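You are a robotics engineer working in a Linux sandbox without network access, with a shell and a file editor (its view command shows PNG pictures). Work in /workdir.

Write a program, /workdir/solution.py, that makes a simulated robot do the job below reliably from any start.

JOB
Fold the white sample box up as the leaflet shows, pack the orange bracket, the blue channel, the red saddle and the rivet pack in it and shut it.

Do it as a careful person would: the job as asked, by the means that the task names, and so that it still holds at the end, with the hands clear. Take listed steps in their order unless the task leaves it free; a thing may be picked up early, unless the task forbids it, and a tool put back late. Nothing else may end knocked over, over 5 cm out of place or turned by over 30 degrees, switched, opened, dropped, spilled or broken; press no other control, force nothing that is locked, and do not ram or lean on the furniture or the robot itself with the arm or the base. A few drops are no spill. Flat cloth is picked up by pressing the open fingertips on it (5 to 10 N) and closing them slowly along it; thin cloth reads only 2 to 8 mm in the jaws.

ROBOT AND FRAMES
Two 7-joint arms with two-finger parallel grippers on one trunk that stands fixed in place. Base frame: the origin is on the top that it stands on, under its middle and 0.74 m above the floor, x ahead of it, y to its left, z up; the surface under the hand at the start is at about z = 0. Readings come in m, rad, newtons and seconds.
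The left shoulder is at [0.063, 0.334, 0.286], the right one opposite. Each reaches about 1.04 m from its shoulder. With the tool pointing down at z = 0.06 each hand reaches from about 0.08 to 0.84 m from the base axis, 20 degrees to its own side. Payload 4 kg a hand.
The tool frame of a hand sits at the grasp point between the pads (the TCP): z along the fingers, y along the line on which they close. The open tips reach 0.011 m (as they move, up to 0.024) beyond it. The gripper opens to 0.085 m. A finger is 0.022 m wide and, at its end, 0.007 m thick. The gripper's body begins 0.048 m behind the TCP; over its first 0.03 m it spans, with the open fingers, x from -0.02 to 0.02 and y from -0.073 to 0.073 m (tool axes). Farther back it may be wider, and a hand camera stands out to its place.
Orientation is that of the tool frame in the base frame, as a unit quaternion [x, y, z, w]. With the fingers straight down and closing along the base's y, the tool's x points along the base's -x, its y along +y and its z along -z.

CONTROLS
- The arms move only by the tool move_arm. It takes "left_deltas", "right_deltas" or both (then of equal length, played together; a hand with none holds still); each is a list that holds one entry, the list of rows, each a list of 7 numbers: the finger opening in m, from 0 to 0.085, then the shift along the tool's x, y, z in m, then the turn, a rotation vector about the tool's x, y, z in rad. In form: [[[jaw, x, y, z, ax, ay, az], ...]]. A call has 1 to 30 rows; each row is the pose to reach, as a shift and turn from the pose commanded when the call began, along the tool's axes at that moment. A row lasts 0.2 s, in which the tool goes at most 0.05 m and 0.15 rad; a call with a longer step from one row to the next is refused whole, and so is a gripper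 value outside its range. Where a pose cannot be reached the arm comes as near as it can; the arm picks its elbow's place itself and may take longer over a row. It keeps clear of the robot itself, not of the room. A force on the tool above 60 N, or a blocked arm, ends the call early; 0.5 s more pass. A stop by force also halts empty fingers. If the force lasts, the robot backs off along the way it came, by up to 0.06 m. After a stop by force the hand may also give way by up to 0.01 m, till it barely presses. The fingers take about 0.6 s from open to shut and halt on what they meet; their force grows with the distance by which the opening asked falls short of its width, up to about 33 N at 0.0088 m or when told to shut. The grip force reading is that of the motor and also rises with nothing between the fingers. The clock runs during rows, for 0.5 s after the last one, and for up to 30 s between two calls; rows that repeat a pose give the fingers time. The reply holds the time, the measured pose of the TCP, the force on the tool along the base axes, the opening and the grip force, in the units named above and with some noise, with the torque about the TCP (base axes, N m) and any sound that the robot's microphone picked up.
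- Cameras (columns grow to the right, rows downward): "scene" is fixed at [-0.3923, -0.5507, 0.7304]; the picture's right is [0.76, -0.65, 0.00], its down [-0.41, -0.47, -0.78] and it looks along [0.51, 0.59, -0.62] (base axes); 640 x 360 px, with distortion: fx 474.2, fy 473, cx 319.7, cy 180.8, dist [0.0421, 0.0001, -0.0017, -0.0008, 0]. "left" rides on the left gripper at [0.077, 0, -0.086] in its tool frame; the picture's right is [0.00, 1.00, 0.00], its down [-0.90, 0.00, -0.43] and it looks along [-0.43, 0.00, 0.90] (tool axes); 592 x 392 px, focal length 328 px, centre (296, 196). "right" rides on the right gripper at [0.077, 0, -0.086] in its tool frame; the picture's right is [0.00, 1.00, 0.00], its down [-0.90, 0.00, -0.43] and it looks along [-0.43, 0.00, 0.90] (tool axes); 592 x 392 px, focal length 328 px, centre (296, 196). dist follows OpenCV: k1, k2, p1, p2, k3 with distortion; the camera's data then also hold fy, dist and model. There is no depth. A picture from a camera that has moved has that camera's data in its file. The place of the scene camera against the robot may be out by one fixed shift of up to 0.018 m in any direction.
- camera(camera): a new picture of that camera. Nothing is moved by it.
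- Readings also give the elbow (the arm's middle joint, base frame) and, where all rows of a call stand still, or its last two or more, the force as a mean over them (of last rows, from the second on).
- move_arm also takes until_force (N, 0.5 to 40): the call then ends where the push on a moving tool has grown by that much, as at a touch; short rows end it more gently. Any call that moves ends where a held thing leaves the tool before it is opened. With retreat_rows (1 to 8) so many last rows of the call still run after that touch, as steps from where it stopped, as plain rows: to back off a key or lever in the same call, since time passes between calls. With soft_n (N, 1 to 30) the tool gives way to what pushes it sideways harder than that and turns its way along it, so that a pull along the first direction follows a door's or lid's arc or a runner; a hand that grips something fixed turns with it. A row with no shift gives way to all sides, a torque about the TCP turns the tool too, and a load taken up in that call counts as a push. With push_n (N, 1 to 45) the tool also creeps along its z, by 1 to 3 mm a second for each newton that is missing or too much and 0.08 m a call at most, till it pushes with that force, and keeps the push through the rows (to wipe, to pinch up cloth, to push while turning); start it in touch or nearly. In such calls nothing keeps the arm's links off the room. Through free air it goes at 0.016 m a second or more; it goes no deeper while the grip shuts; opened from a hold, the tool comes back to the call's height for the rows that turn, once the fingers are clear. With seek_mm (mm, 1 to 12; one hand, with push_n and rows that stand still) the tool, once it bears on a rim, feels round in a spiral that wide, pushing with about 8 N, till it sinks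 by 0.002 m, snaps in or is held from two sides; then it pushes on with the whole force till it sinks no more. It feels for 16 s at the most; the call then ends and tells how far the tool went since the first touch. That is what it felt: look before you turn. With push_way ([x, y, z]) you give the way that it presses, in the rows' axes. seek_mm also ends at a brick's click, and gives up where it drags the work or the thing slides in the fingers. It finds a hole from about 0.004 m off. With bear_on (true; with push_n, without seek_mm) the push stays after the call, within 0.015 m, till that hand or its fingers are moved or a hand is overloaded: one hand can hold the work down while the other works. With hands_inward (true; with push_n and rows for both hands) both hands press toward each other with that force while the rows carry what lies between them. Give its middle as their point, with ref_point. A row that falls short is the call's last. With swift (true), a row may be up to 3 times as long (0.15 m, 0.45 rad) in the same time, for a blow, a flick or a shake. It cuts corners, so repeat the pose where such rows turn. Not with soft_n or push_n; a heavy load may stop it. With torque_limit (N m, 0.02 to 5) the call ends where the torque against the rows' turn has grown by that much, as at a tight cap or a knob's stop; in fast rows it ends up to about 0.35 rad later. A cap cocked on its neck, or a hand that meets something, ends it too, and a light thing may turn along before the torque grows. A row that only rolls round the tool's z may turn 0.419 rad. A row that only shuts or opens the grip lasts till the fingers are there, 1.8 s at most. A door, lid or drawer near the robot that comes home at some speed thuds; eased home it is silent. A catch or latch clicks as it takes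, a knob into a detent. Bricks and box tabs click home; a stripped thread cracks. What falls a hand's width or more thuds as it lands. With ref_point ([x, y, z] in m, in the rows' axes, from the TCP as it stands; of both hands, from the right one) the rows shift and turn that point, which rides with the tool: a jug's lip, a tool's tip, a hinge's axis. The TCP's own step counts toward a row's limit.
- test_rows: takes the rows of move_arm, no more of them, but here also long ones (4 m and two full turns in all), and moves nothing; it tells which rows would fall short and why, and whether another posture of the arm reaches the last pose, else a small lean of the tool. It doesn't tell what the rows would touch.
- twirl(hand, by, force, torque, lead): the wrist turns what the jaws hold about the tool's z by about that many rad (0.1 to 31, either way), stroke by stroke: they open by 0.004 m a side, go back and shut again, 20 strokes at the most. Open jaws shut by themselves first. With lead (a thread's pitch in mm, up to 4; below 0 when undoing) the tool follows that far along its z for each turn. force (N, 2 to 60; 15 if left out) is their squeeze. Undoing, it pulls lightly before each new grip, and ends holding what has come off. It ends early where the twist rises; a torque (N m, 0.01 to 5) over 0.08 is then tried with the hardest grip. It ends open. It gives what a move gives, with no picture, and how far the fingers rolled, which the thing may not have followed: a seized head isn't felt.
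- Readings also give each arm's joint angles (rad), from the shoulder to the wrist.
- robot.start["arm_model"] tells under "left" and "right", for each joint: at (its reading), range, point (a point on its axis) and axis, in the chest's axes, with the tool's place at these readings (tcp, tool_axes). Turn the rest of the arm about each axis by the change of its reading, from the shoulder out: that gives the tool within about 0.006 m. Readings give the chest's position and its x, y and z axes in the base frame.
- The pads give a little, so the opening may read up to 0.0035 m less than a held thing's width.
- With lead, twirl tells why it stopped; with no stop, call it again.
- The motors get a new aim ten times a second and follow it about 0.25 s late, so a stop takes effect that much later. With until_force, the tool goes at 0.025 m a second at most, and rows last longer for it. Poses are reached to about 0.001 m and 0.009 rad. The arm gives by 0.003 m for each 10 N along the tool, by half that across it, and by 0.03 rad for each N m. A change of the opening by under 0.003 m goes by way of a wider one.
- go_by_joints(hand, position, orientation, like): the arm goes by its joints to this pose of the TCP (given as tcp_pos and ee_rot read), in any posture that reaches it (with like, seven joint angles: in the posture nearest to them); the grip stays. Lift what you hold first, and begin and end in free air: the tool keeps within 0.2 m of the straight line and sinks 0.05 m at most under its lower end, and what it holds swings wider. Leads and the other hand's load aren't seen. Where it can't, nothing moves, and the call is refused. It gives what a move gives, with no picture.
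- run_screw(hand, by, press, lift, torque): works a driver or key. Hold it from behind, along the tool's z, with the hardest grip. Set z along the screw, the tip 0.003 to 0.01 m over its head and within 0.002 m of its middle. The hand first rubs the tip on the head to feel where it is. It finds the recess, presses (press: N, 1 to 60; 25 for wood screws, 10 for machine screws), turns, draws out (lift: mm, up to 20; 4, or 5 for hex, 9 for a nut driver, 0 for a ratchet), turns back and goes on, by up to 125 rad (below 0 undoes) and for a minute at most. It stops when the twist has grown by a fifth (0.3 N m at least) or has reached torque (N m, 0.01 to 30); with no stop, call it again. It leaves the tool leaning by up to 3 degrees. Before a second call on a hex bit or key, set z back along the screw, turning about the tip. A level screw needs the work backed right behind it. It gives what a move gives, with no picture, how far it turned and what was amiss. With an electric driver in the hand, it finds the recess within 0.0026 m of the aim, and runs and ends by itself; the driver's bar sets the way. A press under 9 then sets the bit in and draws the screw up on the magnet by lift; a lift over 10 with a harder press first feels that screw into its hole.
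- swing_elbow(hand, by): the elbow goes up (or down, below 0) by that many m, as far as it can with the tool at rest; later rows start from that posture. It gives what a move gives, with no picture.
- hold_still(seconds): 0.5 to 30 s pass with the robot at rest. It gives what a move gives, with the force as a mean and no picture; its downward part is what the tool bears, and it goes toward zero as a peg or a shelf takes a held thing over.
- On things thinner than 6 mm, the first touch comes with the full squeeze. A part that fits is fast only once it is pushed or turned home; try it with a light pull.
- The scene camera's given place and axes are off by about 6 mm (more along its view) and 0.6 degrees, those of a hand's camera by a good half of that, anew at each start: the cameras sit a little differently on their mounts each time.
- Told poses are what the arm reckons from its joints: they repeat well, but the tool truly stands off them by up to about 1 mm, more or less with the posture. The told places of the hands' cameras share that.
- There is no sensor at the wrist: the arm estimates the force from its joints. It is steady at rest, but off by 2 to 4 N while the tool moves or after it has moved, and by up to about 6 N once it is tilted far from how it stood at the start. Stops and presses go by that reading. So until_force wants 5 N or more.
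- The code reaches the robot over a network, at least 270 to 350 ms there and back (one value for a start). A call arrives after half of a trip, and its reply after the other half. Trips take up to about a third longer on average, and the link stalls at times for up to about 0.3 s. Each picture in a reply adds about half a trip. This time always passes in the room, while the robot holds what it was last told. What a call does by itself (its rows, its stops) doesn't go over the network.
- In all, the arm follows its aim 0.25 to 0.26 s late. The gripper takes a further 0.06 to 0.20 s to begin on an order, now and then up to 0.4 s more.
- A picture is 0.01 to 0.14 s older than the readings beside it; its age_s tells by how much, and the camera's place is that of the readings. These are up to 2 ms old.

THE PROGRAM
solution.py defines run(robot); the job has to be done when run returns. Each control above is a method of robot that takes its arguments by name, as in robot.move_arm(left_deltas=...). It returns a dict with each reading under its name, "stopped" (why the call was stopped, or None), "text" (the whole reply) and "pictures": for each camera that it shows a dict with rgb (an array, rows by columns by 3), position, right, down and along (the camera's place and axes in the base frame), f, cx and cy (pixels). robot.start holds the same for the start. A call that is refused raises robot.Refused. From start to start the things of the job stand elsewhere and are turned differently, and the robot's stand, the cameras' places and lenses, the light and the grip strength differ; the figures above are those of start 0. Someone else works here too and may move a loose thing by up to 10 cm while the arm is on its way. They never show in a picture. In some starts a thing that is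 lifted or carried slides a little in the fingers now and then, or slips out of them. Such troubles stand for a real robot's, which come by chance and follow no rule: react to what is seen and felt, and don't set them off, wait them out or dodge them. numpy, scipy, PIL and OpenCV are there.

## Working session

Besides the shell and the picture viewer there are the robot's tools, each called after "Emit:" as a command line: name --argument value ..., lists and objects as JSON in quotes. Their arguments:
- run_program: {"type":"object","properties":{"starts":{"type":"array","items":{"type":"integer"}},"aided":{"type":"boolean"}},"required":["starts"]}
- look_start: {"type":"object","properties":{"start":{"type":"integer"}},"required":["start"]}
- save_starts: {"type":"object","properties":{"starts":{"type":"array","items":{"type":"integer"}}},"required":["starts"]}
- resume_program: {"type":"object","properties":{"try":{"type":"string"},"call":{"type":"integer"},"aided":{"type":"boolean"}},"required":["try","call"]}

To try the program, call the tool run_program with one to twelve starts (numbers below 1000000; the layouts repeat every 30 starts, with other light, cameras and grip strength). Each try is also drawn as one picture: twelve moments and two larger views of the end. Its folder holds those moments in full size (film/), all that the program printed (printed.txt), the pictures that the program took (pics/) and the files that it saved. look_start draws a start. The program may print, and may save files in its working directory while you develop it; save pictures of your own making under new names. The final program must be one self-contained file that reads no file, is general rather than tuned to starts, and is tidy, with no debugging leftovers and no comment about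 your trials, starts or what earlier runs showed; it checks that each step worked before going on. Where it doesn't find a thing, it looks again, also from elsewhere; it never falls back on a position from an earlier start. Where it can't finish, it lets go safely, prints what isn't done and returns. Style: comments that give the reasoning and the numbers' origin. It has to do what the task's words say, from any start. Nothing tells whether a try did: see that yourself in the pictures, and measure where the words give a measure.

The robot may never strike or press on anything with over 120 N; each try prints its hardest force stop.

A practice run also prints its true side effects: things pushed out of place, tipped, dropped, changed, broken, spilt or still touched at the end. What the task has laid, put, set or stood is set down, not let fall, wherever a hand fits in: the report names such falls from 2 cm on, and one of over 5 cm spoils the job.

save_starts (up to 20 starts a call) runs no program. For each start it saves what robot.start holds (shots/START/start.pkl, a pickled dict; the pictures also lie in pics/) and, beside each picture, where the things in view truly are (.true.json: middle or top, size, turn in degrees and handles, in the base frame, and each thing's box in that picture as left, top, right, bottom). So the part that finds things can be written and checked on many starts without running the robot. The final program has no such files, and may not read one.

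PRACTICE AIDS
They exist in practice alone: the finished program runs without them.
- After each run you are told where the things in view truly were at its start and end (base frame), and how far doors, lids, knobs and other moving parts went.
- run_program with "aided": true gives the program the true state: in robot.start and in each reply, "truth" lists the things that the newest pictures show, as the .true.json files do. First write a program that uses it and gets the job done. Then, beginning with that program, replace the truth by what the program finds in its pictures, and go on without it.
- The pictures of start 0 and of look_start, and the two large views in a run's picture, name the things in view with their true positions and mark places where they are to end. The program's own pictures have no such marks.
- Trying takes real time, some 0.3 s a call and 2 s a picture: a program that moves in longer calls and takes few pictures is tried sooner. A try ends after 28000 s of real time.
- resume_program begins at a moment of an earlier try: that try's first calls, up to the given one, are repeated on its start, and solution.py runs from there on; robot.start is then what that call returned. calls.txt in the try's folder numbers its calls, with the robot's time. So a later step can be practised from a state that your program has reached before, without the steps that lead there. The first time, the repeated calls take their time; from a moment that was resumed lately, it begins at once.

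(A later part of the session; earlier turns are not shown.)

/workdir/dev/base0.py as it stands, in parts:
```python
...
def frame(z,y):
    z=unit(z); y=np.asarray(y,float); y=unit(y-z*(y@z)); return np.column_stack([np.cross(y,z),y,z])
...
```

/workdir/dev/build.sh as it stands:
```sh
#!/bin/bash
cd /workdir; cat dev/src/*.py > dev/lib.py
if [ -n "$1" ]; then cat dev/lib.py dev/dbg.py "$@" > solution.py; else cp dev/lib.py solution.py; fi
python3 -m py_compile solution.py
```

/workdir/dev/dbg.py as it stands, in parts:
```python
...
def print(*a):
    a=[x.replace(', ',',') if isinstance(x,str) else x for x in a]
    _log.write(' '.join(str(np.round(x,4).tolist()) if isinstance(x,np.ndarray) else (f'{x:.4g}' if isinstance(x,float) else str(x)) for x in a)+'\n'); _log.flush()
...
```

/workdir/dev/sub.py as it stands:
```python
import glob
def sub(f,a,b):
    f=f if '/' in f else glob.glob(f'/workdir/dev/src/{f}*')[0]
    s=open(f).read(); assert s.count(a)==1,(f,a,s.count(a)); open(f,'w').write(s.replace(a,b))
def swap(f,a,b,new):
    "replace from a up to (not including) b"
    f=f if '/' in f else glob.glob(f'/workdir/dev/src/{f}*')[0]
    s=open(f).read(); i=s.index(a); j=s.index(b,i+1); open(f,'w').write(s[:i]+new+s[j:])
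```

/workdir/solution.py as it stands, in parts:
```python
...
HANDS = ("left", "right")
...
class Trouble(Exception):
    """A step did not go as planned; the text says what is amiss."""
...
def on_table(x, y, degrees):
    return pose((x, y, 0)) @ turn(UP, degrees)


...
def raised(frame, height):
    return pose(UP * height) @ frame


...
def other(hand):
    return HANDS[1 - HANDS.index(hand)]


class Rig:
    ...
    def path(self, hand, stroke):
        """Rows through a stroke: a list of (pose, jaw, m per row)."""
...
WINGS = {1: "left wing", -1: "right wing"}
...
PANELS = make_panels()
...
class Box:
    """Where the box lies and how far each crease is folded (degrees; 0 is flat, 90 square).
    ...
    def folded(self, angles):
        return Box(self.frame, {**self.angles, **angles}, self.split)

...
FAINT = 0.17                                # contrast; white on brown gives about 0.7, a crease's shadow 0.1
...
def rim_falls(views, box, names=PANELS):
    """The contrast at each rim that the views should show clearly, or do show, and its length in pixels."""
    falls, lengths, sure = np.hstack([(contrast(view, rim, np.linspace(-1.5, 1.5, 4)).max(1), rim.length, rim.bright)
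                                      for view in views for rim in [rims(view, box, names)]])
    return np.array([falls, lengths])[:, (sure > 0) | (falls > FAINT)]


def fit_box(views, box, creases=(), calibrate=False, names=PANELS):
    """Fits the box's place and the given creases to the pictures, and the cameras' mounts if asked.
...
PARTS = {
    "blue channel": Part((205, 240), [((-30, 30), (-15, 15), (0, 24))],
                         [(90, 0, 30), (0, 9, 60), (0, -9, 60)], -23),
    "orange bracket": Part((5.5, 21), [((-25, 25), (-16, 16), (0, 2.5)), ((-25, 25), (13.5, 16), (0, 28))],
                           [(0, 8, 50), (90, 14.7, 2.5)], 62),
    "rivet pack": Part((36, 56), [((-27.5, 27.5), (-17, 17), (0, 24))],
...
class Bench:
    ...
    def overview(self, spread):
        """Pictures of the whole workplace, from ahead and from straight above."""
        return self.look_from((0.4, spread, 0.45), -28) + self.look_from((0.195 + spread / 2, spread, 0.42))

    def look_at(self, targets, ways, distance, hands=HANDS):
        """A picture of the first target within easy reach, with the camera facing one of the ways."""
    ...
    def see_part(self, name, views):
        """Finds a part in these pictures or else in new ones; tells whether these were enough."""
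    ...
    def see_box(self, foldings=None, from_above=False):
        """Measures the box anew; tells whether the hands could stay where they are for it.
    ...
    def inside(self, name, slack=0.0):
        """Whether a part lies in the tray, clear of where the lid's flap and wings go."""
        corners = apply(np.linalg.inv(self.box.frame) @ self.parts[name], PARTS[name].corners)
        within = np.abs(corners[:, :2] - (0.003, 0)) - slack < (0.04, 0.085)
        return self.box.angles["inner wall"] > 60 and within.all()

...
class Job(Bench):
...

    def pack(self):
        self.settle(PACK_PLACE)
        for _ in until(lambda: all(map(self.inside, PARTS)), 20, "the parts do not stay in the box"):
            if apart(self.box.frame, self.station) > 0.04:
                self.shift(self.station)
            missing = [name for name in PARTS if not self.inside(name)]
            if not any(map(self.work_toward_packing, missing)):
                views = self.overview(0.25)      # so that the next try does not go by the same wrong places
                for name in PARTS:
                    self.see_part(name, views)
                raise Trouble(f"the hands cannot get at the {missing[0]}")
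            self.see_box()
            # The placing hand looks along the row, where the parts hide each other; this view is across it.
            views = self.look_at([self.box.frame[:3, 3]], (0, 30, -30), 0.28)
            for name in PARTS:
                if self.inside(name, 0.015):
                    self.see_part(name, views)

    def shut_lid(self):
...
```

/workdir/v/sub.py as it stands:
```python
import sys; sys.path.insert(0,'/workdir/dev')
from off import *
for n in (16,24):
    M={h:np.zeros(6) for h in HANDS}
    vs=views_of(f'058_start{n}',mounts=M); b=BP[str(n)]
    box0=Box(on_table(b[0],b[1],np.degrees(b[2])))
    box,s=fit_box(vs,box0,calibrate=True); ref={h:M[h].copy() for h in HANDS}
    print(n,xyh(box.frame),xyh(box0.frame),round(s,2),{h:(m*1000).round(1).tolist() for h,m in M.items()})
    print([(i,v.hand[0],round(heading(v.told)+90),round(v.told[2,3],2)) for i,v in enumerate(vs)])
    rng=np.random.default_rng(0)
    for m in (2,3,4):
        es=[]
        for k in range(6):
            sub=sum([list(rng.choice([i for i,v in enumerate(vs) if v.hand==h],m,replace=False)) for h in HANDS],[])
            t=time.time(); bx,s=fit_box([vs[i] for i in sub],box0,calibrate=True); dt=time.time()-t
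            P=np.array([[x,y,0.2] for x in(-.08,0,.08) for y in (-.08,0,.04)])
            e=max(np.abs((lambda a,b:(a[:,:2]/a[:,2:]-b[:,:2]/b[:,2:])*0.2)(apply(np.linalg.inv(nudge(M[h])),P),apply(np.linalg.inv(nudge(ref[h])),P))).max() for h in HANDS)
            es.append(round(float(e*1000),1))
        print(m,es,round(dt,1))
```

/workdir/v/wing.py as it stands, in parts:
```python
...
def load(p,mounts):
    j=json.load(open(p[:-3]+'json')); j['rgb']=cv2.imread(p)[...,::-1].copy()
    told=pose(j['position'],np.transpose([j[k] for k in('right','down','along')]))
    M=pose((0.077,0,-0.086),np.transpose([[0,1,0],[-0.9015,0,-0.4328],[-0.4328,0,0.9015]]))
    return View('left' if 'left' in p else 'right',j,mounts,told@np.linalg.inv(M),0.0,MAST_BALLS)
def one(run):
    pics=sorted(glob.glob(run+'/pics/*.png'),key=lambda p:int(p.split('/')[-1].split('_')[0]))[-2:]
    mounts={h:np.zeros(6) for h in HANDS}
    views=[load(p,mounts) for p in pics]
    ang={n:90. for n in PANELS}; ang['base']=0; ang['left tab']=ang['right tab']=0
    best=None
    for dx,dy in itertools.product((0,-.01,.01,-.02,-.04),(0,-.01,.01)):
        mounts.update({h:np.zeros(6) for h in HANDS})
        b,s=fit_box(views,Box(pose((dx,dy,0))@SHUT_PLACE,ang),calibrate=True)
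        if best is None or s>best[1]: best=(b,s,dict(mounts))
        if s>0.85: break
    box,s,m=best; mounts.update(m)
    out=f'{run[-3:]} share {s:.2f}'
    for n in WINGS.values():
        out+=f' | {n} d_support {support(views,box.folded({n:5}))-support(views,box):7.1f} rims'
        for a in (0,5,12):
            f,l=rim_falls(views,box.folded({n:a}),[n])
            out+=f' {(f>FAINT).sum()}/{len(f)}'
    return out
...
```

```bash
cd /workdir/dev; python3 - <<'EOF'
from sub import *
sub('60','''                views = self.overview(0.25)      # so that the next try does not go by the same wrong places
                for name in PARTS:
                    self.see_part(name, views)
                raise Trouble(f"the hands cannot get at the {missing[0]}")
            self.see_box()
            # The placing hand looks along the row, where the parts hide each other; this view is across it.
            views = self.look_at([self.box.frame[:3, 3]], (0, 30, -30), 0.28)
            for name in PARTS:
                if self.inside(name, 0.015):
                    self.see_part(name, views)
''','''                for name in missing:      # the next try is not to go by the same places, which may be wrong
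                    self.see_part(name, [])
                self.see_packed()
                raise Trouble(f"the hands cannot get at the {missing[0]}")
            self.see_packed()
''')
sub('60','''    def pack(self):
''','''    def see_packed(self):
        """Measures the parts in the tray across their row; from the placing hand, they hide each other."""
        self.see_box()
        views = self.look_at([self.box.frame[:3, 3]], (0, 30, -30), 0.28)
        for name in PARTS:
            if self.inside(name, 0.015):
                self.see_part(name, views)

    def pack(self):
''')
EOF
cd ..; dev/build.sh; python3 dev/lint.py; awk 'length>120' solution.py; cp solution.py dev/solution_093.py
cat > v/wing2.py <<'EOF'
import sys; sys.path.insert(0,'v')
from wing import *
run='runs/092_start134'
pics=sorted(glob.glob(run+'/pics/*.png'),key=lambda p:int(p.split('/')[-1].split('_')[0]))[-2:]
mounts={h:np.zeros(6) for h in HANDS}
views=[load(p,mounts) for p in pics]
ang={n:90. for n in PANELS}; ang.update({'base':0,'left tab':0,'right tab':0,'back wall':52.6,'lid':60.1,'flap':58.6})
box,s=fit_box(views,Box(on_table(0.222,-0.094,105),ang),['back wall','lid'],calibrate=True); print(s)
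for n,a in itertools.product(WINGS.values(),(-10,0,10)):
    f,l=rim_falls(views,box.folded({n:a}),[n]); print(n,a,(f>FAINT).sum(),len(f))
EOF
python3 v/wing2.py; sed -i 's/for a in (0,5,12)/for a in (-10,0,10)/' v/wing.py; python3 v/wing.py 087 088 091 | grep -o '[0-9]*/[0-9]*' | awk -F/ '{print $1/$2}' | sort -n | tail -3
python3 - <<'EOF'
s=open('solution.py').read()
a='''                raise Trouble(f"the hands cannot get at the {missing[0]}")
            self.see_packed()
'''
assert a in s
s=s.replace(a,a+'''            if all(map(self.inside, PARTS)) and not hasattr(self, "spoilt"):
                self.spoilt = True
                self.parts["red saddle"] = self.box.frame @ raised(on_table(0.007, -0.0653, 161), 0.003)
                print("spoilt the estimate")
''')
open('solution.py','w').write(s)
EOF
```

```text
module {'SWIVELS', 'MOUNT'}
undefined set()
0.7591973244147158
left wing -10 4 4
left wing 0 5 5
left wing 10 5 5
right wing -10 26 30
right wing 0 33 33
right wing 10 21 25
0.148148
0.16
0.222222
```

Emit:
run_program --starts '[127]' --aided true

```text
start 127: the program ran to its end; ended at 1179 s after 433 calls; force stops 0; side effects: none; picture: runs/093_start127/film.png
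truly, at the start (base frame, m): white sample box middle [0.231, -0.011, 0.002], turned 83.0 degrees; orange bracket middle [0.262, -0.269, 0.014], turned -44.0 degrees; white sample box inside top [0.229, -0.011, 0.003], turned 83.0 degrees; blue channel middle [0.195, -0.258, 0.012], turned -81.0 degrees; red saddle middle [0.128, 0.177, 0.012], turned -146.0 degrees; rivet pack middle [0.333, -0.336, 0.012], turned -173.0 degrees; white sample box inner wall middle [0.354, -0.026, 0.002], turned to 0.0 degrees (shut 90.0, open 0.0); white sample box wall top middle [0.332, -0.023, 0.002], turned to -0.0 degrees (shut 90.0, open 0.0); white sample box front wall middle [0.309, -0.021, 0.002], turned to -0.0 degrees (shut 90.0, open 0.0); white sample box right front ear middle [0.324, 0.094, 0.002], turned to 0.0 degrees (shut 90.0, open 0.0); white sample box left front ear middle [0.296, -0.136, 0.002], turned to 0.0 degrees (shut 90.0, open 0.0); white sample box right side middle [0.245, 0.104, 0.002], turned to 0.0 degrees (shut 90.0, open 0.0)
truly, at the end (base frame, m): white sample box inside top [0.22, -0.082, 0.003], turned 15.0 degrees; white sample box wall top middle [0.235, -0.138, 0.041], turned to 87.6 degrees (shut 90.0, open 0.0); white sample box front wall middle [0.236, -0.141, 0.021], turned to 89.2 degrees (shut 90.0, open 0.0); white sample box inner wall middle [0.234, -0.134, 0.022], turned to 91.3 degrees (shut 90.0, open 0.0); white sample box lid flap middle [0.233, -0.13, 0.021], turned to 87.2 degrees (shut 90.0, open 0.0); white sample box right lid wing middle [0.308, -0.057, 0.024], turned to 91.0 degrees (shut 90.0, open 0.0); white sample box right side middle [0.314, -0.059, 0.021], turned to 89.4 degrees (shut 90.0, open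 0.0); white sample box lid middle [0.219, -0.078, 0.038], turned to 92.8 degrees (shut 90.0, open 0.0); white sample box back wall middle [0.205, -0.026, 0.021], turned to 89.6 degrees (shut 90.0, open 0.0); white sample box left side middle [0.127, -0.108, 0.021], turned to 89.2 degrees (shut 90.0, open 0.0)
truly, parts that move: white sample box inner wall turns from 90 (shut) to 0 (open) degrees: 0 at the start, 0 to 125 on the way, 91.3 at the end; white sample box wall top turns from 90 (shut) to 0 (open) degrees: -0 at the start, -0 to 90.2 on the way, 87.6 at the end; white sample box front wall turns from 90 (shut) to 0 (open) degrees: -0 at the start, -0 to 90.7 on the way, 89.2 at the end; white sample box right front ear turns from 90 (shut) to 0 (open) degrees: 0 at the start, -39.2 to 156.6 on the way, 89.5 at the end; white sample box left front ear turns from 90 (shut) to 0 (open) degrees: 0 at the start, -36.9 to 155 on the way, 89.5 at the end; white sample box right side turns from 90 (shut) to 0 (open) degrees: 0 at the start, 0 to 149.9 on the way, 89.4 at the end; white sample box left side turns from 90 (shut) to 0 (open) degrees: 0 at the start, 0 to 148.4 on the way, 89.2 at the end; white sample box back wall turns from 90 (shut) to 0 (open) degrees: -0 at the start, -0.4 to 90.7 on the way, 89.6 at the end
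spoilt the estimate
The box is folded, packed and shut.
```

```bash
cd /workdir; dev/build.sh; cmp solution.py dev/solution_093.py && echo same; cp -r dev/src dev/src_094; grep -c spoilt solution.py
```

```text
same
0
```

Emit:
run_program --starts '[160,161,162,163,165,166,167,168,169,170,171,172]'

```text
start 160: the program ran to its end; ended at 2330 s after 760 calls; force stops 0; side effects: none; picture: runs/094_start160/film.png
truly, at the start (base frame, m): white sample box middle [0.163, -0.055, 0.002], turned -77.0 degrees; orange bracket middle [0.139, 0.251, 0.014], turned 177.0 degrees; white sample box inside top [0.164, -0.054, 0.003], turned -77.0 degrees; blue channel middle [0.276, 0.199, 0.012], turned -124.0 degrees; red saddle middle [0.118, -0.228, 0.012], turned -111.0 degrees; rivet pack middle [0.298, 0.352, 0.012], turned 84.0 degrees; leaflet middle [0.506, -0.095, 0.133], turned -87.0 degrees; white sample box lid flap middle [0.378, -0.005, 0.002], turned to 0.0 degrees (shut 90.0, open 0.0); white sample box lid middle [0.311, -0.021, 0.002], turned to -0.0 degrees (shut 90.0, open 0.0); white sample box right lid wing middle [0.337, -0.124, 0.002], turned to 0.0 degrees (shut 90.0, open 0.0); duct tape middle [0.54, 0.47, 0.024], turned -90.0 degrees; white sample box back wall middle [0.239, -0.037, 0.002], turned to -0.0 degrees (shut 90.0, open 0.0); white sample box right back ear middle [0.264, -0.15, 0.002], turned to 0.0 degrees (shut 90.0, open 0.0); white sample box left lid wing middle [0.29, 0.083, 0.002], turned to 0.0 degrees (shut 90.0, open 0.0); white sample box left back ear middle [0.213, 0.076, 0.002], turned to 0.0 degrees (shut 90.0, open 0.0); white sample box right side middle [0.188, -0.168, 0.002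], turned to 0.0 degrees (shut 90.0, open 0.0)
truly, at the end (base frame, m): white sample box inside top [0.217, -0.081, 0.003], turned 15.0 degrees; leaflet middle [0.506, -0.095, 0.133], turned -87.0 degrees; white sample box wall top middle [0.231, -0.137, 0.041], turned to 85.7 degrees (shut 90.0, open 0.0); white sample box front wall middle [0.232, -0.14, 0.021], turned to 89.2 degrees (shut 90.0, open 0.0); white sample box lid flap middle [0.229, -0.13, 0.023], turned to 87.4 degrees (shut 90.0, open 0.0); white sample box inner wall middle [0.23, -0.134, 0.022], turned to 93.3 degrees (shut 90.0, open 0.0); white sample box right lid wing middle [0.305, -0.056, 0.025], turned to 90.1 degrees (shut 90.0, open 0.0); white sample box right side middle [0.311, -0.059, 0.021], turned to 89.5 degrees (shut 90.0, open 0.0); white sample box lid middle [0.216, -0.077, 0.04], turned to 92.3 degrees (shut 90.0, open 0.0); white sample box right back ear middle [0.275, -0.01, 0.021], turned to 89.4 degrees (shut 90.0, open 0.0); white sample box back wall middle [0.202, -0.025, 0.021], turned to 88.6 degrees (shut 90.0, open 0.0); white sample box left lid wing middle [0.127, -0.103, 0.025], turned to 90.9 degrees (shut 90.0, open 0.0); white sample box left side middle [0.124, -0.108, 0.021], turned to 89.0 degrees (shut 90.0, open 0.0); duct tape middle [0.54, 0.47, 0.024], turned -90.0 degrees
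truly, parts that move: white sample box lid flap turns from 90 (shut) to 0 (open) degrees: 0 at the start, 0 to 109 on the way, 87.4 at the end; white sample box lid turns from 90 (shut) to 0 (open) degrees: -0 at the start, -0.2 to 92.3 on the way, 92.3 at the end; white sample box right lid wing turns from 90 (shut) to 0 (open) degrees: 0 at the start, 0 to 158.6 on the way, 90.1 at the end; white sample box back wall turns from 90 (shut) to 0 (open) degrees: -0 at the start, -0.6 to 90.7 on the way, 88.6 at the end; white sample box right back ear turns from 90 (shut) to 0 (open) degrees: 0 at the start, -37.6 to 149 on the way, 89.4 at the end; white sample box left lid wing turns from 90 (shut) to 0 (open) degrees: 0 at the start, 0 to 160.2 on the way, 90.9 at the end; white sample box left back ear turns from 90 (shut) to 0 (open) degrees: 0 at the start, -41.6 to 157.2 on the way, 89.4 at the end; white sample box right side turns from 90 (shut) to 0 (open) degrees: 0 at the start, 0 to 148.5 on the way, 89.5 at the end
Broke off a try: the blue channel is not properly between the fingers
Trouble: the front wall does not stay up
Trouble: the front wall does not stay up
Broke off a try: stopped in row 14 (right hand): the held thing left the tool; the commanded pose is now the measured one
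The box is folded, packed and shut.

start 161: the program ran to its end; ended at 1516 s after 541 calls; force stops 0; side effects: none; picture: runs/094_start161/film.png
truly, at the start (base frame, m): white sample box middle [0.139, -0.023, 0.002], turned -82.0 degrees; orange bracket middle [0.193, 0.386, 0.014], turned 64.0 degrees; white sample box inside top [0.14, -0.022, 0.003], turned -82.0 degrees; blue channel middle [0.098, 0.212, 0.012], turned -117.0 degrees; red saddle middle [0.084, -0.225, 0.012], turned -57.0 degrees; rivet pack middle [0.194, 0.218, 0.012], turned 172.0 degrees; leaflet middle [0.497, -0.08, 0.133], turned -93.0 degrees; white sample box lid flap middle [0.358, 0.01, 0.002], turned to 0.0 degrees (shut 90.0, open 0.0); white sample box lid middle [0.289, 0.0, 0.002], turned to -0.0 degrees (shut 90.0, open 0.0); duct tape middle [0.54, 0.47, 0.024], turned -90.0 degrees; white sample box left lid wing middle [0.276, 0.105, 0.002], turned to 0.0 degrees (shut 90.0, open 0.0); white sample box right lid wing middle [0.307, -0.105, 0.002], turned to 0.0 degrees (shut 90.0, open 0.0); white sample box back wall middle [0.217, -0.011, 0.002], turned to -0.0 degrees (shut 90.0, open 0.0); white sample box left back ear middle [0.199, 0.103, 0.002], turned to 0.0 degrees (shut 90.0, open 0.0); white sample box right back ear middle [0.233, -0.126, 0.002], turned to 0.0 degrees (shut 90.0, open 0.0); white sample box left side middle [0.122, 0.092, 0.002], turned to 0.0 degrees (shut 90.0, open 0.0)
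truly, at the end (base frame, m): white sample box inside top [0.219, -0.082, 0.003], turned 15.0 degrees; leaflet middle [0.497, -0.08, 0.133], turned -93.0 degrees; white sample box wall top middle [0.234, -0.138, 0.041], turned to 89.3 degrees (shut 90.0, open 0.0); white sample box front wall middle [0.235, -0.141, 0.021], turned to 89.2 degrees (shut 90.0, open 0.0); white sample box inner wall middle [0.233, -0.134, 0.022], turned to 89.7 degrees (shut 90.0, open 0.0); white sample box lid flap middle [0.232, -0.131, 0.02], turned to 86.9 degrees (shut 90.0, open 0.0); white sample box right lid wing middle [0.307, -0.056, 0.024], turned to 90.3 degrees (shut 90.0, open 0.0); white sample box right side middle [0.313, -0.059, 0.021], turned to 89.4 degrees (shut 90.0, open 0.0); white sample box lid middle [0.218, -0.079, 0.038], turned to 93.1 degrees (shut 90.0, open 0.0); white sample box back wall middle [0.204, -0.026, 0.021], turned to 89.5 degrees (shut 90.0, open 0.0); white sample box left lid wing middle [0.13, -0.104, 0.024], turned to 90.4 degrees (shut 90.0, open 0.0); white sample box left side middle [0.126, -0.109, 0.021], turned to 89.2 degrees (shut 90.0, open 0.0); duct tape middle [0.54, 0.47, 0.024], turned -90.0 degrees
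truly, parts that move: white sample box lid flap turns from 90 (shut) to 0 (open) degrees: 0 at the start, 0 to 106.1 on the way, 86.9 at the end; white sample box lid turns from 90 (shut) to 0 (open) degrees: -0 at the start, -0.2 to 93.1 on the way, 93.1 at the end; white sample box left lid wing turns from 90 (shut) to 0 (open) degrees: 0 at the start, 0 to 159.1 on the way, 90.4 at the end; white sample box right lid wing turns from 90 (shut) to 0 (open) degrees: 0 at the start, -0.1 to 159 on the way, 90.3 at the end; white sample box back wall turns from 90 (shut) to 0 (open) degrees: -0 at the start, -0.4 to 90.7 on the way, 89.5 at the end; white sample box left back ear turns from 90 (shut) to 0 (open) degrees: 0 at the start, -38.3 to 156.8 on the way, 89.4 at the end; white sample box right back ear turns from 90 (shut) to 0 (open) degrees: 0 at the start, -39.2 to 150.3 on the way, 89.5 at the end; white sample box left side turns from 90 (shut) to 0 (open) degrees: 0 at the start, -0.1 to 149.6 on the way, 89.2 at the end
The box is folded, packed and shut.

start 162: the program ran to its end; ended at 1502 s after 532 calls; force stops 0; side effects: none; picture: runs/094_start162/film.png
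truly, at the start (base frame, m): white sample box middle [0.161, 0.087, 0.002], turned 112.0 degrees; orange bracket middle [0.193, -0.174, 0.014], turned -133.0 degrees; white sample box inside top [0.159, 0.087, 0.003], turned 112.0 degrees; blue channel middle [0.102, -0.129, 0.012], turned -164.0 degrees; red saddle middle [0.208, 0.344, 0.012], turned -96.0 degrees; rivet pack middle [0.028, -0.234, 0.012], turned -53.0 degrees; white sample box inner wall middle [0.276, 0.134, 0.002], turned to 0.0 degrees (shut 90.0, open 0.0); white sample box wall top middle [0.255, 0.125, 0.002], turned to -0.0 degrees (shut 90.0, open 0.0); white sample box front wall middle [0.234, 0.117, 0.002], turned to -0.0 degrees (shut 90.0, open 0.0); white sample box right front ear middle [0.191, 0.225, 0.002], turned to 0.0 degrees (shut 90.0, open 0.0); white sample box left front ear middle [0.278, 0.01, 0.002], turned to 0.0 degrees (shut 90.0, open 0.0); white sample box left side middle [0.204, -0.02, 0.002], turned to 0.0 degrees (shut 90.0, open 0.0)
truly, at the end (base frame, m): white sample box inside top [0.219, -0.082, 0.003], turned 15.0 degrees; white sample box wall top middle [0.234, -0.138, 0.041], turned to 88.9 degrees (shut 90.0, open 0.0); white sample box front wall middle [0.235, -0.141, 0.021], turned to 89.2 degrees (shut 90.0, open 0.0); white sample box inner wall middle [0.233, -0.134, 0.022], turned to 90.0 degrees (shut 90.0, open 0.0); white sample box lid flap middle [0.232, -0.13, 0.022], turned to 87.6 degrees (shut 90.0, open 0.0); white sample box right lid wing middle [0.308, -0.057, 0.025], turned to 89.8 degrees (shut 90.0, open 0.0); white sample box right side middle [0.313, -0.059, 0.021], turned to 89.4 degrees (shut 90.0, open 0.0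); white sample box lid middle [0.218, -0.078, 0.039], turned to 92.3 degrees (shut 90.0, open 0.0); white sample box right back ear middle [0.277, -0.01, 0.021], turned to 89.4 degrees (shut 90.0, open 0.0); white sample box back wall middle [0.205, -0.026, 0.021], turned to 89.3 degrees (shut 90.0, open 0.0); white sample box left side middle [0.126, -0.108, 0.021], turned to 89.1 degrees (shut 90.0, open 0.0)
truly, parts that move: white sample box inner wall turns from 90 (shut) to 0 (open) degrees: 0 at the start, -1.3 to 108.7 on the way, 90 at the end; white sample box wall top turns from 90 (shut) to 0 (open) degrees: -0 at the start, -1.2 to 96.7 on the way, 88.9 at the end; white sample box front wall turns from 90 (shut) to 0 (open) degrees: -0 at the start, -0.4 to 90.6 on the way, 89.2 at the end; white sample box right front ear turns from 90 (shut) to 0 (open) degrees: 0 at the start, -36.8 to 154.9 on the way, 89.5 at the end; white sample box left front ear turns from 90 (shut) to 0 (open) degrees: 0 at the start, -39.2 to 150.5 on the way, 89.5 at the end; white sample box left side turns from 90 (shut) to 0 (open) degrees: 0 at the start, 0 to 148.9 on the way, 89.1 at the end; white sample box back wall turns from 90 (shut) to 0 (open) degrees: -0 at the start, -0.3 to 90.7 on the way, 89.3 at the end; white sample box lid turns from 90 (shut) to 0 (open) degrees: -0 at the start, -0.2 to 92.3 on the way, 92.3 at the end
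Broke off a try: stopped in row 10 (left hand): the held thing left the tool; the commanded pose is now the measured one
Broke off a try: the rivet pack is not properly between the fingers
The box is folded, packed and shut.

start 163: the program ran to its end; ended at 1437 s after 532 calls; force stops 0; side effects: none; picture: runs/094_start163/film.png
truly, at the start (base frame, m): white sample box middle [0.126, 0.162, 0.002], turned -100.0 degrees; orange bracket middle [0.198, 0.414, 0.014], turned 155.0 degrees; white sample box inside top [0.128, 0.162, 0.003], turned -100.0 degrees; blue channel middle [0.366, 0.438, 0.012], turned 152.0 degrees; red saddle middle [0.11, -0.024, 0.012], turned -12.0 degrees; rivet pack middle [0.183, 0.541, 0.012], turned -50.0 degrees; leaflet middle [0.496, 0.138, 0.133], turned -85.0 degrees; duct tape middle [0.54, 0.67, 0.024], turned -90.0 degrees; white sample box right lid wing middle [0.26, 0.031, 0.002], turned to 0.0 degrees (shut 90.0, open 0.0); white sample box lid flap middle [0.344, 0.123, 0.002], turned to 0.0 degrees (shut 90.0, open 0.0); white sample box lid middle [0.276, 0.136, 0.002], turned to -0.0 degrees (shut 90.0, open 0.0); white sample box right back ear middle [0.183, 0.035, 0.002], turned to 0.0 degrees (shut 90.0, open 0.0); white sample box back wall middle [0.204, 0.149, 0.002], turned to -0.0 degrees (shut 90.0, open 0.0); white sample box left lid wing middle [0.297, 0.24, 0.002], turned to 0.0 degrees (shut 90.0, open 0.0); white sample box right side middle [0.106, 0.048, 0.002], turned to 0.0 degrees (shut 90.0, open 0.0); white sample box left back ear middle [0.223, 0.263, 0.002], turned to 0.0 degrees (shut 90.0, open 0.0)
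truly, at the end (base frame, m): white sample box inside top [0.219, -0.083, 0.003], turned 15.0 degrees; leaflet middle [0.496, 0.138, 0.133], turned -85.0 degrees; white sample box wall top middle [0.234, -0.138, 0.041], turned to 86.7 degrees (shut 90.0, open 0.0); white sample box front wall middle [0.235, -0.142, 0.021], turned to 89.2 degrees (shut 90.0, open 0.0); white sample box inner wall middle [0.233, -0.135, 0.022], turned to 92.3 degrees (shut 90.0, open 0.0); white sample box lid flap middle [0.232, -0.13, 0.022], turned to 84.5 degrees (shut 90.0, open 0.0); white sample box right lid wing middle [0.307, -0.056, 0.025], turned to 91.1 degrees (shut 90.0, open 0.0); white sample box right side middle [0.313, -0.06, 0.021], turned to 89.5 degrees (shut 90.0, open 0.0); white sample box lid middle [0.218, -0.077, 0.039], turned to 94.9 degrees (shut 90.0, open 0.0); white sample box right back ear middle [0.277, -0.011, 0.021], turned to 89.2 degrees (shut 90.0, open 0.0); white sample box back wall middle [0.204, -0.026, 0.021], turned to 86.9 degrees (shut 90.0, open 0.0); white sample box left lid wing middle [0.13, -0.103, 0.025], turned to 91.5 degrees (shut 90.0, open 0.0); white sample box left side middle [0.126, -0.109, 0.021], turned to 89.4 degrees (shut 90.0, open 0.0)
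truly, parts that move: white sample box right lid wing turns from 90 (shut) to 0 (open) degrees: 0 at the start, 0 to 160.7 on the way, 91.1 at the end; white sample box lid flap turns from 90 (shut) to 0 (open) degrees: 0 at the start, 0 to 108.3 on the way, 84.5 at the end; white sample box lid turns from 90 (shut) to 0 (open) degrees: -0 at the start, -0.2 to 94.9 on the way, 94.9 at the end; white sample box right back ear turns from 90 (shut) to 0 (open) degrees: 0 at the start, -30.9 to 155.6 on the way, 89.2 at the end; white sample box back wall turns from 90 (shut) to 0 (open) degrees: -0 at the start, -0.3 to 90.7 on the way, 86.9 at the end; white sample box left lid wing turns from 90 (shut) to 0 (open) degrees: 0 at the start, -0.1 to 160.9 on the way, 91.5 at the end; white sample box right side turns from 90 (shut) to 0 (open) degrees: 0 at the start, -0.1 to 147.2 on the way, 89.5 at the end; white sample box left back ear turns from 90 (shut) to 0 (open) degrees: 0 at the start, -35.7 to 156.5 on the way, 89.2 at the end
The box is folded, packed and shut.

start 165: the program ran to its end; ended at 1938 s after 731 calls; force stops 0; side effects: none; picture: runs/094_start165/film.png
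truly, at the start (base frame, m): white sample box middle [0.101, -0.171, 0.002], turned 157.0 degrees; orange bracket middle [0.415, 0.139, 0.014], turned 71.0 degrees; red saddle middle [0.176, -0.368, 0.012], turned -13.0 degrees; rivet pack middle [0.211, 0.147, 0.012], turned 24.0 degrees; leaflet middle [0.452, -0.193, 0.133], turned -76.0 degrees; duct tape middle [0.54, 0.37, 0.024], turned -90.0 degrees; white sample box left front ear middle [0.239, -0.142, 0.002], turned to 0.0 degrees (shut 90.0, open 0.0); white sample box left side middle [0.209, -0.216, 0.002], turned to 0.0 degrees (shut 90.0, open 0.0)
truly, at the end (base frame, m): white sample box middle [0.023, 0.173, 0.002], turned -88.0 degrees; orange bracket middle [0.244, 0.324, 0.014], turned 4.0 degrees; white sample box inside top [0.025, 0.173, 0.003], turned -88.0 degrees; blue channel middle [0.032, 0.15, 0.015], turned 2.0 degrees; red saddle middle [0.212, -0.379, 0.012], turned -13.0 degrees; rivet pack middle [0.372, 0.323, 0.012], turned 24.0 degrees; leaflet middle [0.468, -0.195, 0.133], turned -80.0 degrees; white sample box lid flap middle [0.182, 0.179, 0.123], turned to 50.4 degrees (shut 90.0, open 0.0); white sample box lid middle [0.147, 0.178, 0.068], turned to 0.9 degrees (shut 90.0, open 0.0); white sample box left lid wing middle [0.135, 0.269, 0.08], turned to 89.9 degrees (shut 90.0, open 0.0); white sample box right lid wing middle [0.142, 0.085, 0.08], turned to 89.8 degrees (shut 90.0, open 0.0); duct tape middle [0.54, 0.37, 0.024], turned -90.0 degrees; white sample box back wall middle [0.096, 0.176, 0.016], turned to 45.4 degrees (shut 90.0, open 0.0); white sample box left back ear middle [0.078, 0.25, 0.021], turned to 85.8 degrees (shut 90.0, open 0.0);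 white sample box right back ear middle [0.084, 0.101, 0.021], turned to 85.0 degrees (shut 90.0, open 0.0); white sample box left side middle [0.02, 0.27, 0.021], turned to 88.7 degrees (shut 90.0, open 0.0)
truly, parts that move: white sample box left front ear turns from 90 (shut) to 0 (open) degrees: 0 at the start, -37.9 to 148.8 on the way, 89.5 at the end; white sample box left side turns from 90 (shut) to 0 (open) degrees: 0 at the start, -0.1 to 149.5 on the way, 88.7 at the end; white sample box inner wall turns from 90 (shut) to 0 (open) degrees: 0 at the start, -0.2 to 123.9 on the way, 92.2 at the end; white sample box wall top turns from 90 (shut) to 0 (open) degrees: -0 at the start, -0.1 to 89.9 on the way, 86.8 at the end; white sample box front wall turns from 90 (shut) to 0 (open) degrees: -0 at the start, -0.1 to 90.7 on the way, 89.2 at the end; white sample box right front ear turns from 90 (shut) to 0 (open) degrees: 0 at the start, -19.9 to 155.6 on the way, 89.5 at the end; white sample box right side turns from 90 (shut) to 0 (open) degrees: 0 at the start, 0 to 143.6 on the way, 89.1 at the end; white sample box back wall turns from 90 (shut) to 0 (open) degrees: -0 at the start, -0.5 to 90.6 on the way, 45.4 at the end
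Trouble: the hands cannot reach the box
Trouble: the hands cannot reach the box
Trouble: the hands cannot reach the box
Not done: parts packed, lid shut

start 166: the program ran to its end; ended at 1613 s after 574 calls; force stops 0; side effects: none; picture: runs/094_start166/film.png
truly, at the start (base frame, m): white sample box middle [0.19, 0.05, 0.002], turned 92.0 degrees; orange bracket middle [0.282, -0.323, 0.014], turned 170.0 degrees; white sample box inside top [0.188, 0.05, 0.003], turned 92.0 degrees; blue channel middle [0.252, -0.218, 0.012], turned 64.0 degrees; red saddle middle [0.082, 0.204, 0.012], turned -58.0 degrees; rivet pack middle [0.02, -0.232, 0.012], turned -70.0 degrees; white sample box inner wall middle [0.314, 0.055, 0.002], turned to 0.0 degrees (shut 90.0, open 0.0); white sample box wall top middle [0.291, 0.054, 0.002], turned to -0.0 degrees (shut 90.0, open 0.0); white sample box left front ear middle [0.274, -0.062, 0.002], turned to 0.0 degrees (shut 90.0, open 0.0); white sample box front wall middle [0.269, 0.053, 0.002], turned to -0.0 degrees (shut 90.0, open 0.0)
truly, at the end (base frame, m): white sample box inside top [0.218, -0.082, 0.003], turned 15.0 degrees; white sample box wall top middle [0.233, -0.138, 0.041], turned to 88.2 degrees (shut 90.0, open 0.0); white sample box front wall middle [0.234, -0.141, 0.021], turned to 89.2 degrees (shut 90.0, open 0.0); white sample box inner wall middle [0.232, -0.134, 0.022], turned to 90.8 degrees (shut 90.0, open 0.0); white sample box lid flap middle [0.231, -0.13, 0.022], turned to 87.6 degrees (shut 90.0, open 0.0); white sample box right lid wing middle [0.307, -0.056, 0.025], turned to 91.0 degrees (shut 90.0, open 0.0); white sample box right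 side middle [0.312, -0.058, 0.021], turned to 89.3 degrees (shut 90.0, open 0.0); white sample box lid middle [0.217, -0.078, 0.039], turned to 92.4 degrees (shut 90.0, open 0.0); white sample box back wall middle [0.203, -0.026, 0.021], turned to 89.4 degrees (shut 90.0, open 0.0); white sample box left side middle [0.125, -0.109, 0.021], turned to 89.1 degrees (shut 90.0, open 0.0)
truly, parts that move: white sample box inner wall turns from 90 (shut) to 0 (open) degrees: 0 at the start, -0.9 to 108.8 on the way, 90.8 at the end; white sample box wall top turns from 90 (shut) to 0 (open) degrees: -0 at the start, -0.5 to 91.6 on the way, 88.2 at the end; white sample box left front ear turns from 90 (shut) to 0 (open) degrees: 0 at the start, -35.3 to 155.8 on the way, 89.5 at the end; white sample box front wall turns from 90 (shut) to 0 (open) degrees: -0 at the start, -0.1 to 90.7 on the way, 89.2 at the end; white sample box right front ear turns from 90 (shut) to 0 (open) degrees: 0 at the start, -30.5 to 155.2 on the way, 89.5 at the end; white sample box back wall turns from 90 (shut) to 0 (open) degrees: -0 at the start, -0.4 to 90.7 on the way, 89.4 at the end; white sample box lid turns from 90 (shut) to 0 (open) degrees: -0 at the start, -0.3 to 92.4 on the way, 92.4 at the end; white sample box left back ear turns from 90 (shut) to 0 (open) degrees: 0 at the start, -35.2 to 157.8 on the way, 89.4 at the end
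Broke off a try: the red saddle is not properly between the fingers
The box is folded, packed and shut.

start 167: the program ran to its end; ended at 1702 s after 624 calls; force stops 0; side effects: none; picture: runs/094_start167/film.png
truly, at the start (base frame, m): white sample box middle [0.226, 0.102, 0.002], turned 97.0 degrees; orange bracket middle [0.153, -0.082, 0.014], turned 37.0 degrees; white sample box inside top [0.225, 0.102, 0.003], turned 97.0 degrees; blue channel middle [0.186, -0.197, 0.012], turned -148.0 degrees; red saddle middle [0.25, 0.316, 0.012], turned 173.0 degrees; rivet pack middle [0.017, -0.187, 0.012], turned 101.0 degrees; white sample box left front ear middle [0.32, -0.003, 0.002], turned to 0.0 degrees (shut 90.0, open 0.0); white sample box left side middle [0.241, -0.014, 0.002], turned to 0.0 degrees (shut 90.0, open 0.0); white sample box right front ear middle [0.291, 0.227, 0.002], turned to 0.0 degrees (shut 90.0, open 0.0); white sample box inner wall middle [0.349, 0.117, 0.002], turned to -0.0 degrees (shut 90.0, open 0.0); white sample box wall top middle [0.327, 0.114, 0.002], turned to -0.0 degrees (shut 90.0, open 0.0); white sample box front wall middle [0.304, 0.112, 0.002], turned to -0.0 degrees (shut 90.0, open 0.0); white sample box right side middle [0.212, 0.217, 0.002], turned to 0.0 degrees (shut 90.0, open 0.0); white sample box left back ear middle [0.163, -0.023, 0.002], turned to 0.0 degrees (shut 90.0, open 0.0); white sample box back wall middle [0.148, 0.092, 0.002], turned to -0.0 degrees (shut 90.0, open 0.0); white sample box right back ear middle [0.135, 0.207, 0.002], turned to 0.0 degrees (shut 90.0, open 0.0)
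truly, at the end (base frame, m): white sample box inside top [0.219, -0.082, 0.003], turned 15.0 degrees; white sample box wall top middle [0.234, -0.138, 0.041], turned to 87.4 degrees (shut 90.0, open 0.0); white sample box front wall middle [0.235, -0.141, 0.021], turned to 89.2 degrees (shut 90.0, open 0.0); white sample box inner wall middle [0.233, -0.134, 0.022], turned to 91.6 degrees (shut 90.0, open 0.0); white sample box lid flap middle [0.232, -0.13, 0.022], turned to 87.6 degrees (shut 90.0, open 0.0); white sample box right lid wing middle [0.307, -0.056, 0.025], turned to 90.5 degrees (shut 90.0, open 0.0); white sample box right side middle [0.313, -0.058, 0.021], turned to 89.5 degrees (shut 90.0, open 0.0); white sample box lid middle [0.218, -0.078, 0.039], turned to 92.3 degrees (shut 90.0, open 0.0); white sample box back wall middle [0.204, -0.026, 0.021], turned to 89.2 degrees (shut 90.0, open 0.0); white sample box left side middle [0.126, -0.109, 0.021], turned to 89.1 degrees (shut 90.0, open 0.0)
truly, parts that move: white sample box left front ear turns from 90 (shut) to 0 (open) degrees: 0 at the start, -34.3 to 148.2 on the way, 89.5 at the end; white sample box left side turns from 90 (shut) to 0 (open) degrees: 0 at the start, 0 to 147.7 on the way, 89.1 at the end; white sample box right front ear turns from 90 (shut) to 0 (open) degrees: 0 at the start, -34.9 to 156.9 on the way, 89.5 at the end; white sample box inner wall turns from 90 (shut) to 0 (open) degrees: -0 at the start, -1.8 to 109.8 on the way, 91.6 at the end; white sample box wall top turns from 90 (shut) to 0 (open) degrees: -0 at the start, -0 to 89.8 on the way, 87.4 at the end; white sample box front wall turns from 90 (shut) to 0 (open) degrees: -0 at the start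, -0.1 to 90.6 on the way, 89.2 at the end; white sample box right side turns from 90 (shut) to 0 (open) degrees: 0 at the start, -0.1 to 148 on the way, 89.5 at the end; white sample box left back ear turns from 90 (shut) to 0 (open) degrees: 0 at the start, -34.2 to 154.8 on the way, 89.4 at the end
Broke off a try: the blue channel is not properly between the fingers
Broke off a try: stopped in row 19 (left hand): the held thing left the tool; the commanded pose is now the measured one
The box is folded, packed and shut.

start 168: the program ran to its end; ended at 1446 s after 516 calls; force stops 0; side effects: none; picture: runs/094_start168/film.png
truly, at the start (base frame, m): white sample box middle [0.196, 0.081, 0.002], turned 76.0 degrees; orange bracket middle [0.011, -0.22, 0.014], turned 23.0 degrees; white sample box inside top [0.194, 0.082, 0.003], turned 76.0 degrees; blue channel middle [0.14, -0.088, 0.012], turned 153.0 degrees; red saddle middle [0.268, 0.445, 0.012], turned 6.0 degrees; rivet pack middle [0.022, -0.108, 0.012], turned -123.0 degrees; white sample box right front ear middle [0.302, 0.174, 0.002], turned to 0.0 degrees (shut 90.0, open 0.0); white sample box right side middle [0.224, 0.194, 0.002], turned to 0.0 degrees (shut 90.0, open 0.0); white sample box left front ear middle [0.245, -0.051, 0.002], turned to 0.0 degrees (shut 90.0, open 0.0); white sample box inner wall middle [0.316, 0.051, 0.002], turned to 0.0 degrees (shut 90.0, open 0.0); white sample box wall top middle [0.295, 0.057, 0.002], turned to -0.0 degrees (shut 90.0, open 0.0); white sample box front wall middle [0.272, 0.062, 0.002], turned to -0.0 degrees (shut 90.0, open 0.0); white sample box right back ear middle [0.149, 0.213, 0.002], turned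 to 0.0 degrees (shut 90.0, open 0.0); white sample box left side middle [0.168, -0.031, 0.002], turned to 0.0 degrees (shut 90.0, open 0.0); white sample box back wall middle [0.12, 0.1, 0.002], turned to -0.0 degrees (shut 90.0, open 0.0); white sample box left back ear middle [0.092, -0.012, 0.002], turned to 0.0 degrees (shut 90.0, open 0.0)
truly, at the end (base frame, m): white sample box inside top [0.219, -0.082, 0.003], turned 15.0 degrees; white sample box wall top middle [0.234, -0.138, 0.041], turned to 89.5 degrees (shut 90.0, open 0.0); white sample box front wall middle [0.235, -0.141, 0.021], turned to 89.2 degrees (shut 90.0, open 0.0); white sample box inner wall middle [0.233, -0.134, 0.022], turned to 89.4 degrees (shut 90.0, open 0.0); white sample box lid flap middle [0.232, -0.131, 0.022], turned to 87.5 degrees (shut 90.0, open 0.0); white sample box right lid wing middle [0.307, -0.057, 0.025], turned to 90.7 degrees (shut 90.0, open 0.0); white sample box right side middle [0.313, -0.059, 0.021], turned to 89.3 degrees (shut 90.0, open 0.0); white sample box lid middle [0.218, -0.079, 0.039], turned to 92.5 degrees (shut 90.0, open 0.0); white sample box back wall middle [0.204, -0.026, 0.021], turned to 89.4 degrees (shut 90.0, open 0.0); white sample box left side middle [0.126, -0.108, 0.021], turned to 89.1 degrees (shut 90.0, open 0.0)
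truly, parts that move: white sample box right front ear turns from 90 (shut) to 0 (open) degrees: 0 at the start, -39.1 to 157.1 on the way, 89.5 at the end; white sample box right side turns from 90 (shut) to 0 (open) degrees: 0 at the start, 0 to 148.6 on the way, 89.3 at the end; white sample box left front ear turns from 90 (shut) to 0 (open) degrees: 0 at the start, -36 to 149.6 on the way, 89.5 at the end; white sample box inner wall turns from 90 (shut) to 0 (open) degrees: 0 at the start, -1.5 to 108.9 on the way, 89.4 at the end; white sample box wall top turns from 90 (shut) to 0 (open) degrees: -0 at the start, -0 to 91.7 on the way, 89.5 at the end; white sample box front wall turns from 90 (shut) to 0 (open) degrees: -0 at the start, -0.1 to 90.6 on the way, 89.2 at the end; white sample box right back ear turns from 90 (shut) to 0 (open) degrees: 0 at the start, -39.1 to 150.3 on the way, 89.5 at the end; white sample box left side turns from 90 (shut) to 0 (open) degrees: 0 at the start, 0 to 148.1 on the way, 89.1 at the end
Broke off a try: stopped in row 15 (left hand): the held thing left the tool; the commanded pose is now the measured one
The box is folded, packed and shut.

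start 169: the program ran to its end; ended at 1588 s after 611 calls; force stops 0; side effects: none; picture: runs/094_start169/film.png
truly, at the start (base frame, m): white sample box middle [0.143, 0.038, 0.002], turned -106.0 degrees; orange bracket middle [0.188, 0.302, 0.014], turned 139.0 degrees; white sample box inside top [0.144, 0.038, 0.003], turned -106.0 degrees; blue channel middle [0.191, 0.194, 0.012], turned 10.0 degrees; red saddle middle [0.208, -0.191, 0.012], turned 135.0 degrees; rivet pack middle [0.003, 0.233, 0.012], turned 17.0 degrees; duct tape middle [0.54, 0.47, 0.024], turned -90.0 degrees; leaflet middle [0.495, 0.032, 0.133], turned -86.0 degrees; white sample box lid flap middle [0.355, -0.024, 0.002], turned to 0.0 degrees (shut 90.0, open 0.0); white sample box lid middle [0.289, -0.005, 0.002], turned to -0.0 degrees (shut 90.0, open 0.0); white sample box left lid wing middle [0.321, 0.097, 0.002], turned to 0.0 degrees (shut 90.0, open 0.0); white sample box back wall middle [0.218, 0.016, 0.002], turned to -0.0 degrees (shut 90.0, open 0.0); white sample box right lid wing middle [0.261, -0.107, 0.002], turned to 0.0 degrees (shut 90.0, open 0.0); white sample box left back ear middle [0.25, 0.128, 0.002], turned to 0.0 degrees (shut 90.0, open 0.0); white sample box right back ear middle [0.185, -0.095, 0.002], turned to 0.0 degrees (shut 90.0, open 0.0); white sample box left side middle [0.175, 0.15, 0.002], turned to 0.0 degrees (shut 90.0, open 0.0)
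truly, at the end (base frame, m): white sample box inside top [0.22, -0.083, 0.003], turned 15.0 degrees; white sample box wall top middle [0.235, -0.139, 0.041], turned to 86.0 degrees (shut 90.0, open 0.0); leaflet middle [0.495, 0.032, 0.133], turned -86.0 degrees; white sample box front wall middle [0.236, -0.142, 0.021], turned to 89.2 degrees (shut 90.0, open 0.0); white sample box inner wall middle [0.234, -0.135, 0.022], turned to 92.9 degrees (shut 90.0, open 0.0); white sample box lid flap middle [0.233, -0.132, 0.02], turned to 87.1 degrees (shut 90.0, open 0.0); white sample box right lid wing middle [0.308, -0.057, 0.024], turned to 91.7 degrees (shut 90.0, open 0.0); white sample box right side middle [0.314, -0.059, 0.021], turned to 89.8 degrees (shut 90.0, open 0.0); white sample box lid middle [0.219, -0.08, 0.038], turned to 93.0 degrees (shut 90.0, open 0.0); white sample box back wall middle [0.205, -0.027, 0.021], turned to 89.9 degrees (shut 90.0, open 0.0); white sample box left lid wing middle [0.131, -0.105, 0.024], turned to 90.5 degrees (shut 90.0, open 0.0); white sample box left side middle [0.127, -0.11, 0.021], turned to 89.3 degrees (shut 90.0, open 0.0); duct tape middle [0.54, 0.47, 0.024], turned -90.0 degrees
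truly, parts that move: white sample box lid flap turns from 90 (shut) to 0 (open) degrees: 0 at the start, 0 to 109.6 on the way, 87.1 at the end; white sample box lid turns from 90 (shut) to 0 (open) degrees: -0 at the start, -0.1 to 93 on the way, 93 at the end; white sample box left lid wing turns from 90 (shut) to 0 (open) degrees: 0 at the start, -0.1 to 158.9 on the way, 90.5 at the end; white sample box back wall turns from 90 (shut) to 0 (open) degrees: -0 at the start, -0.2 to 90.7 on the way, 89.9 at the end; white sample box right lid wing turns from 90 (shut) to 0 (open) degrees: 0 at the start, 0 to 161.6 on the way, 91.7 at the end; white sample box left back ear turns from 90 (shut) to 0 (open) degrees: 0 at the start, -27.9 to 155.5 on the way, 89.5 at the end; white sample box right back ear turns from 90 (shut) to 0 (open) degrees: 0 at the start, -39.7 to 158.3 on the way, 90 at the end; white sample box left side turns from 90 (shut) to 0 (open) degrees: 0 at the start, -0.1 to 146.4 on the way, 89.3 at the end
Broke off a try: a pose is out of reach
The box is folded, packed and shut.

start 170: the program ran to its end; ended at 1646 s after 601 calls; force stops 0; side effects: none; picture: runs/094_start170/film.png
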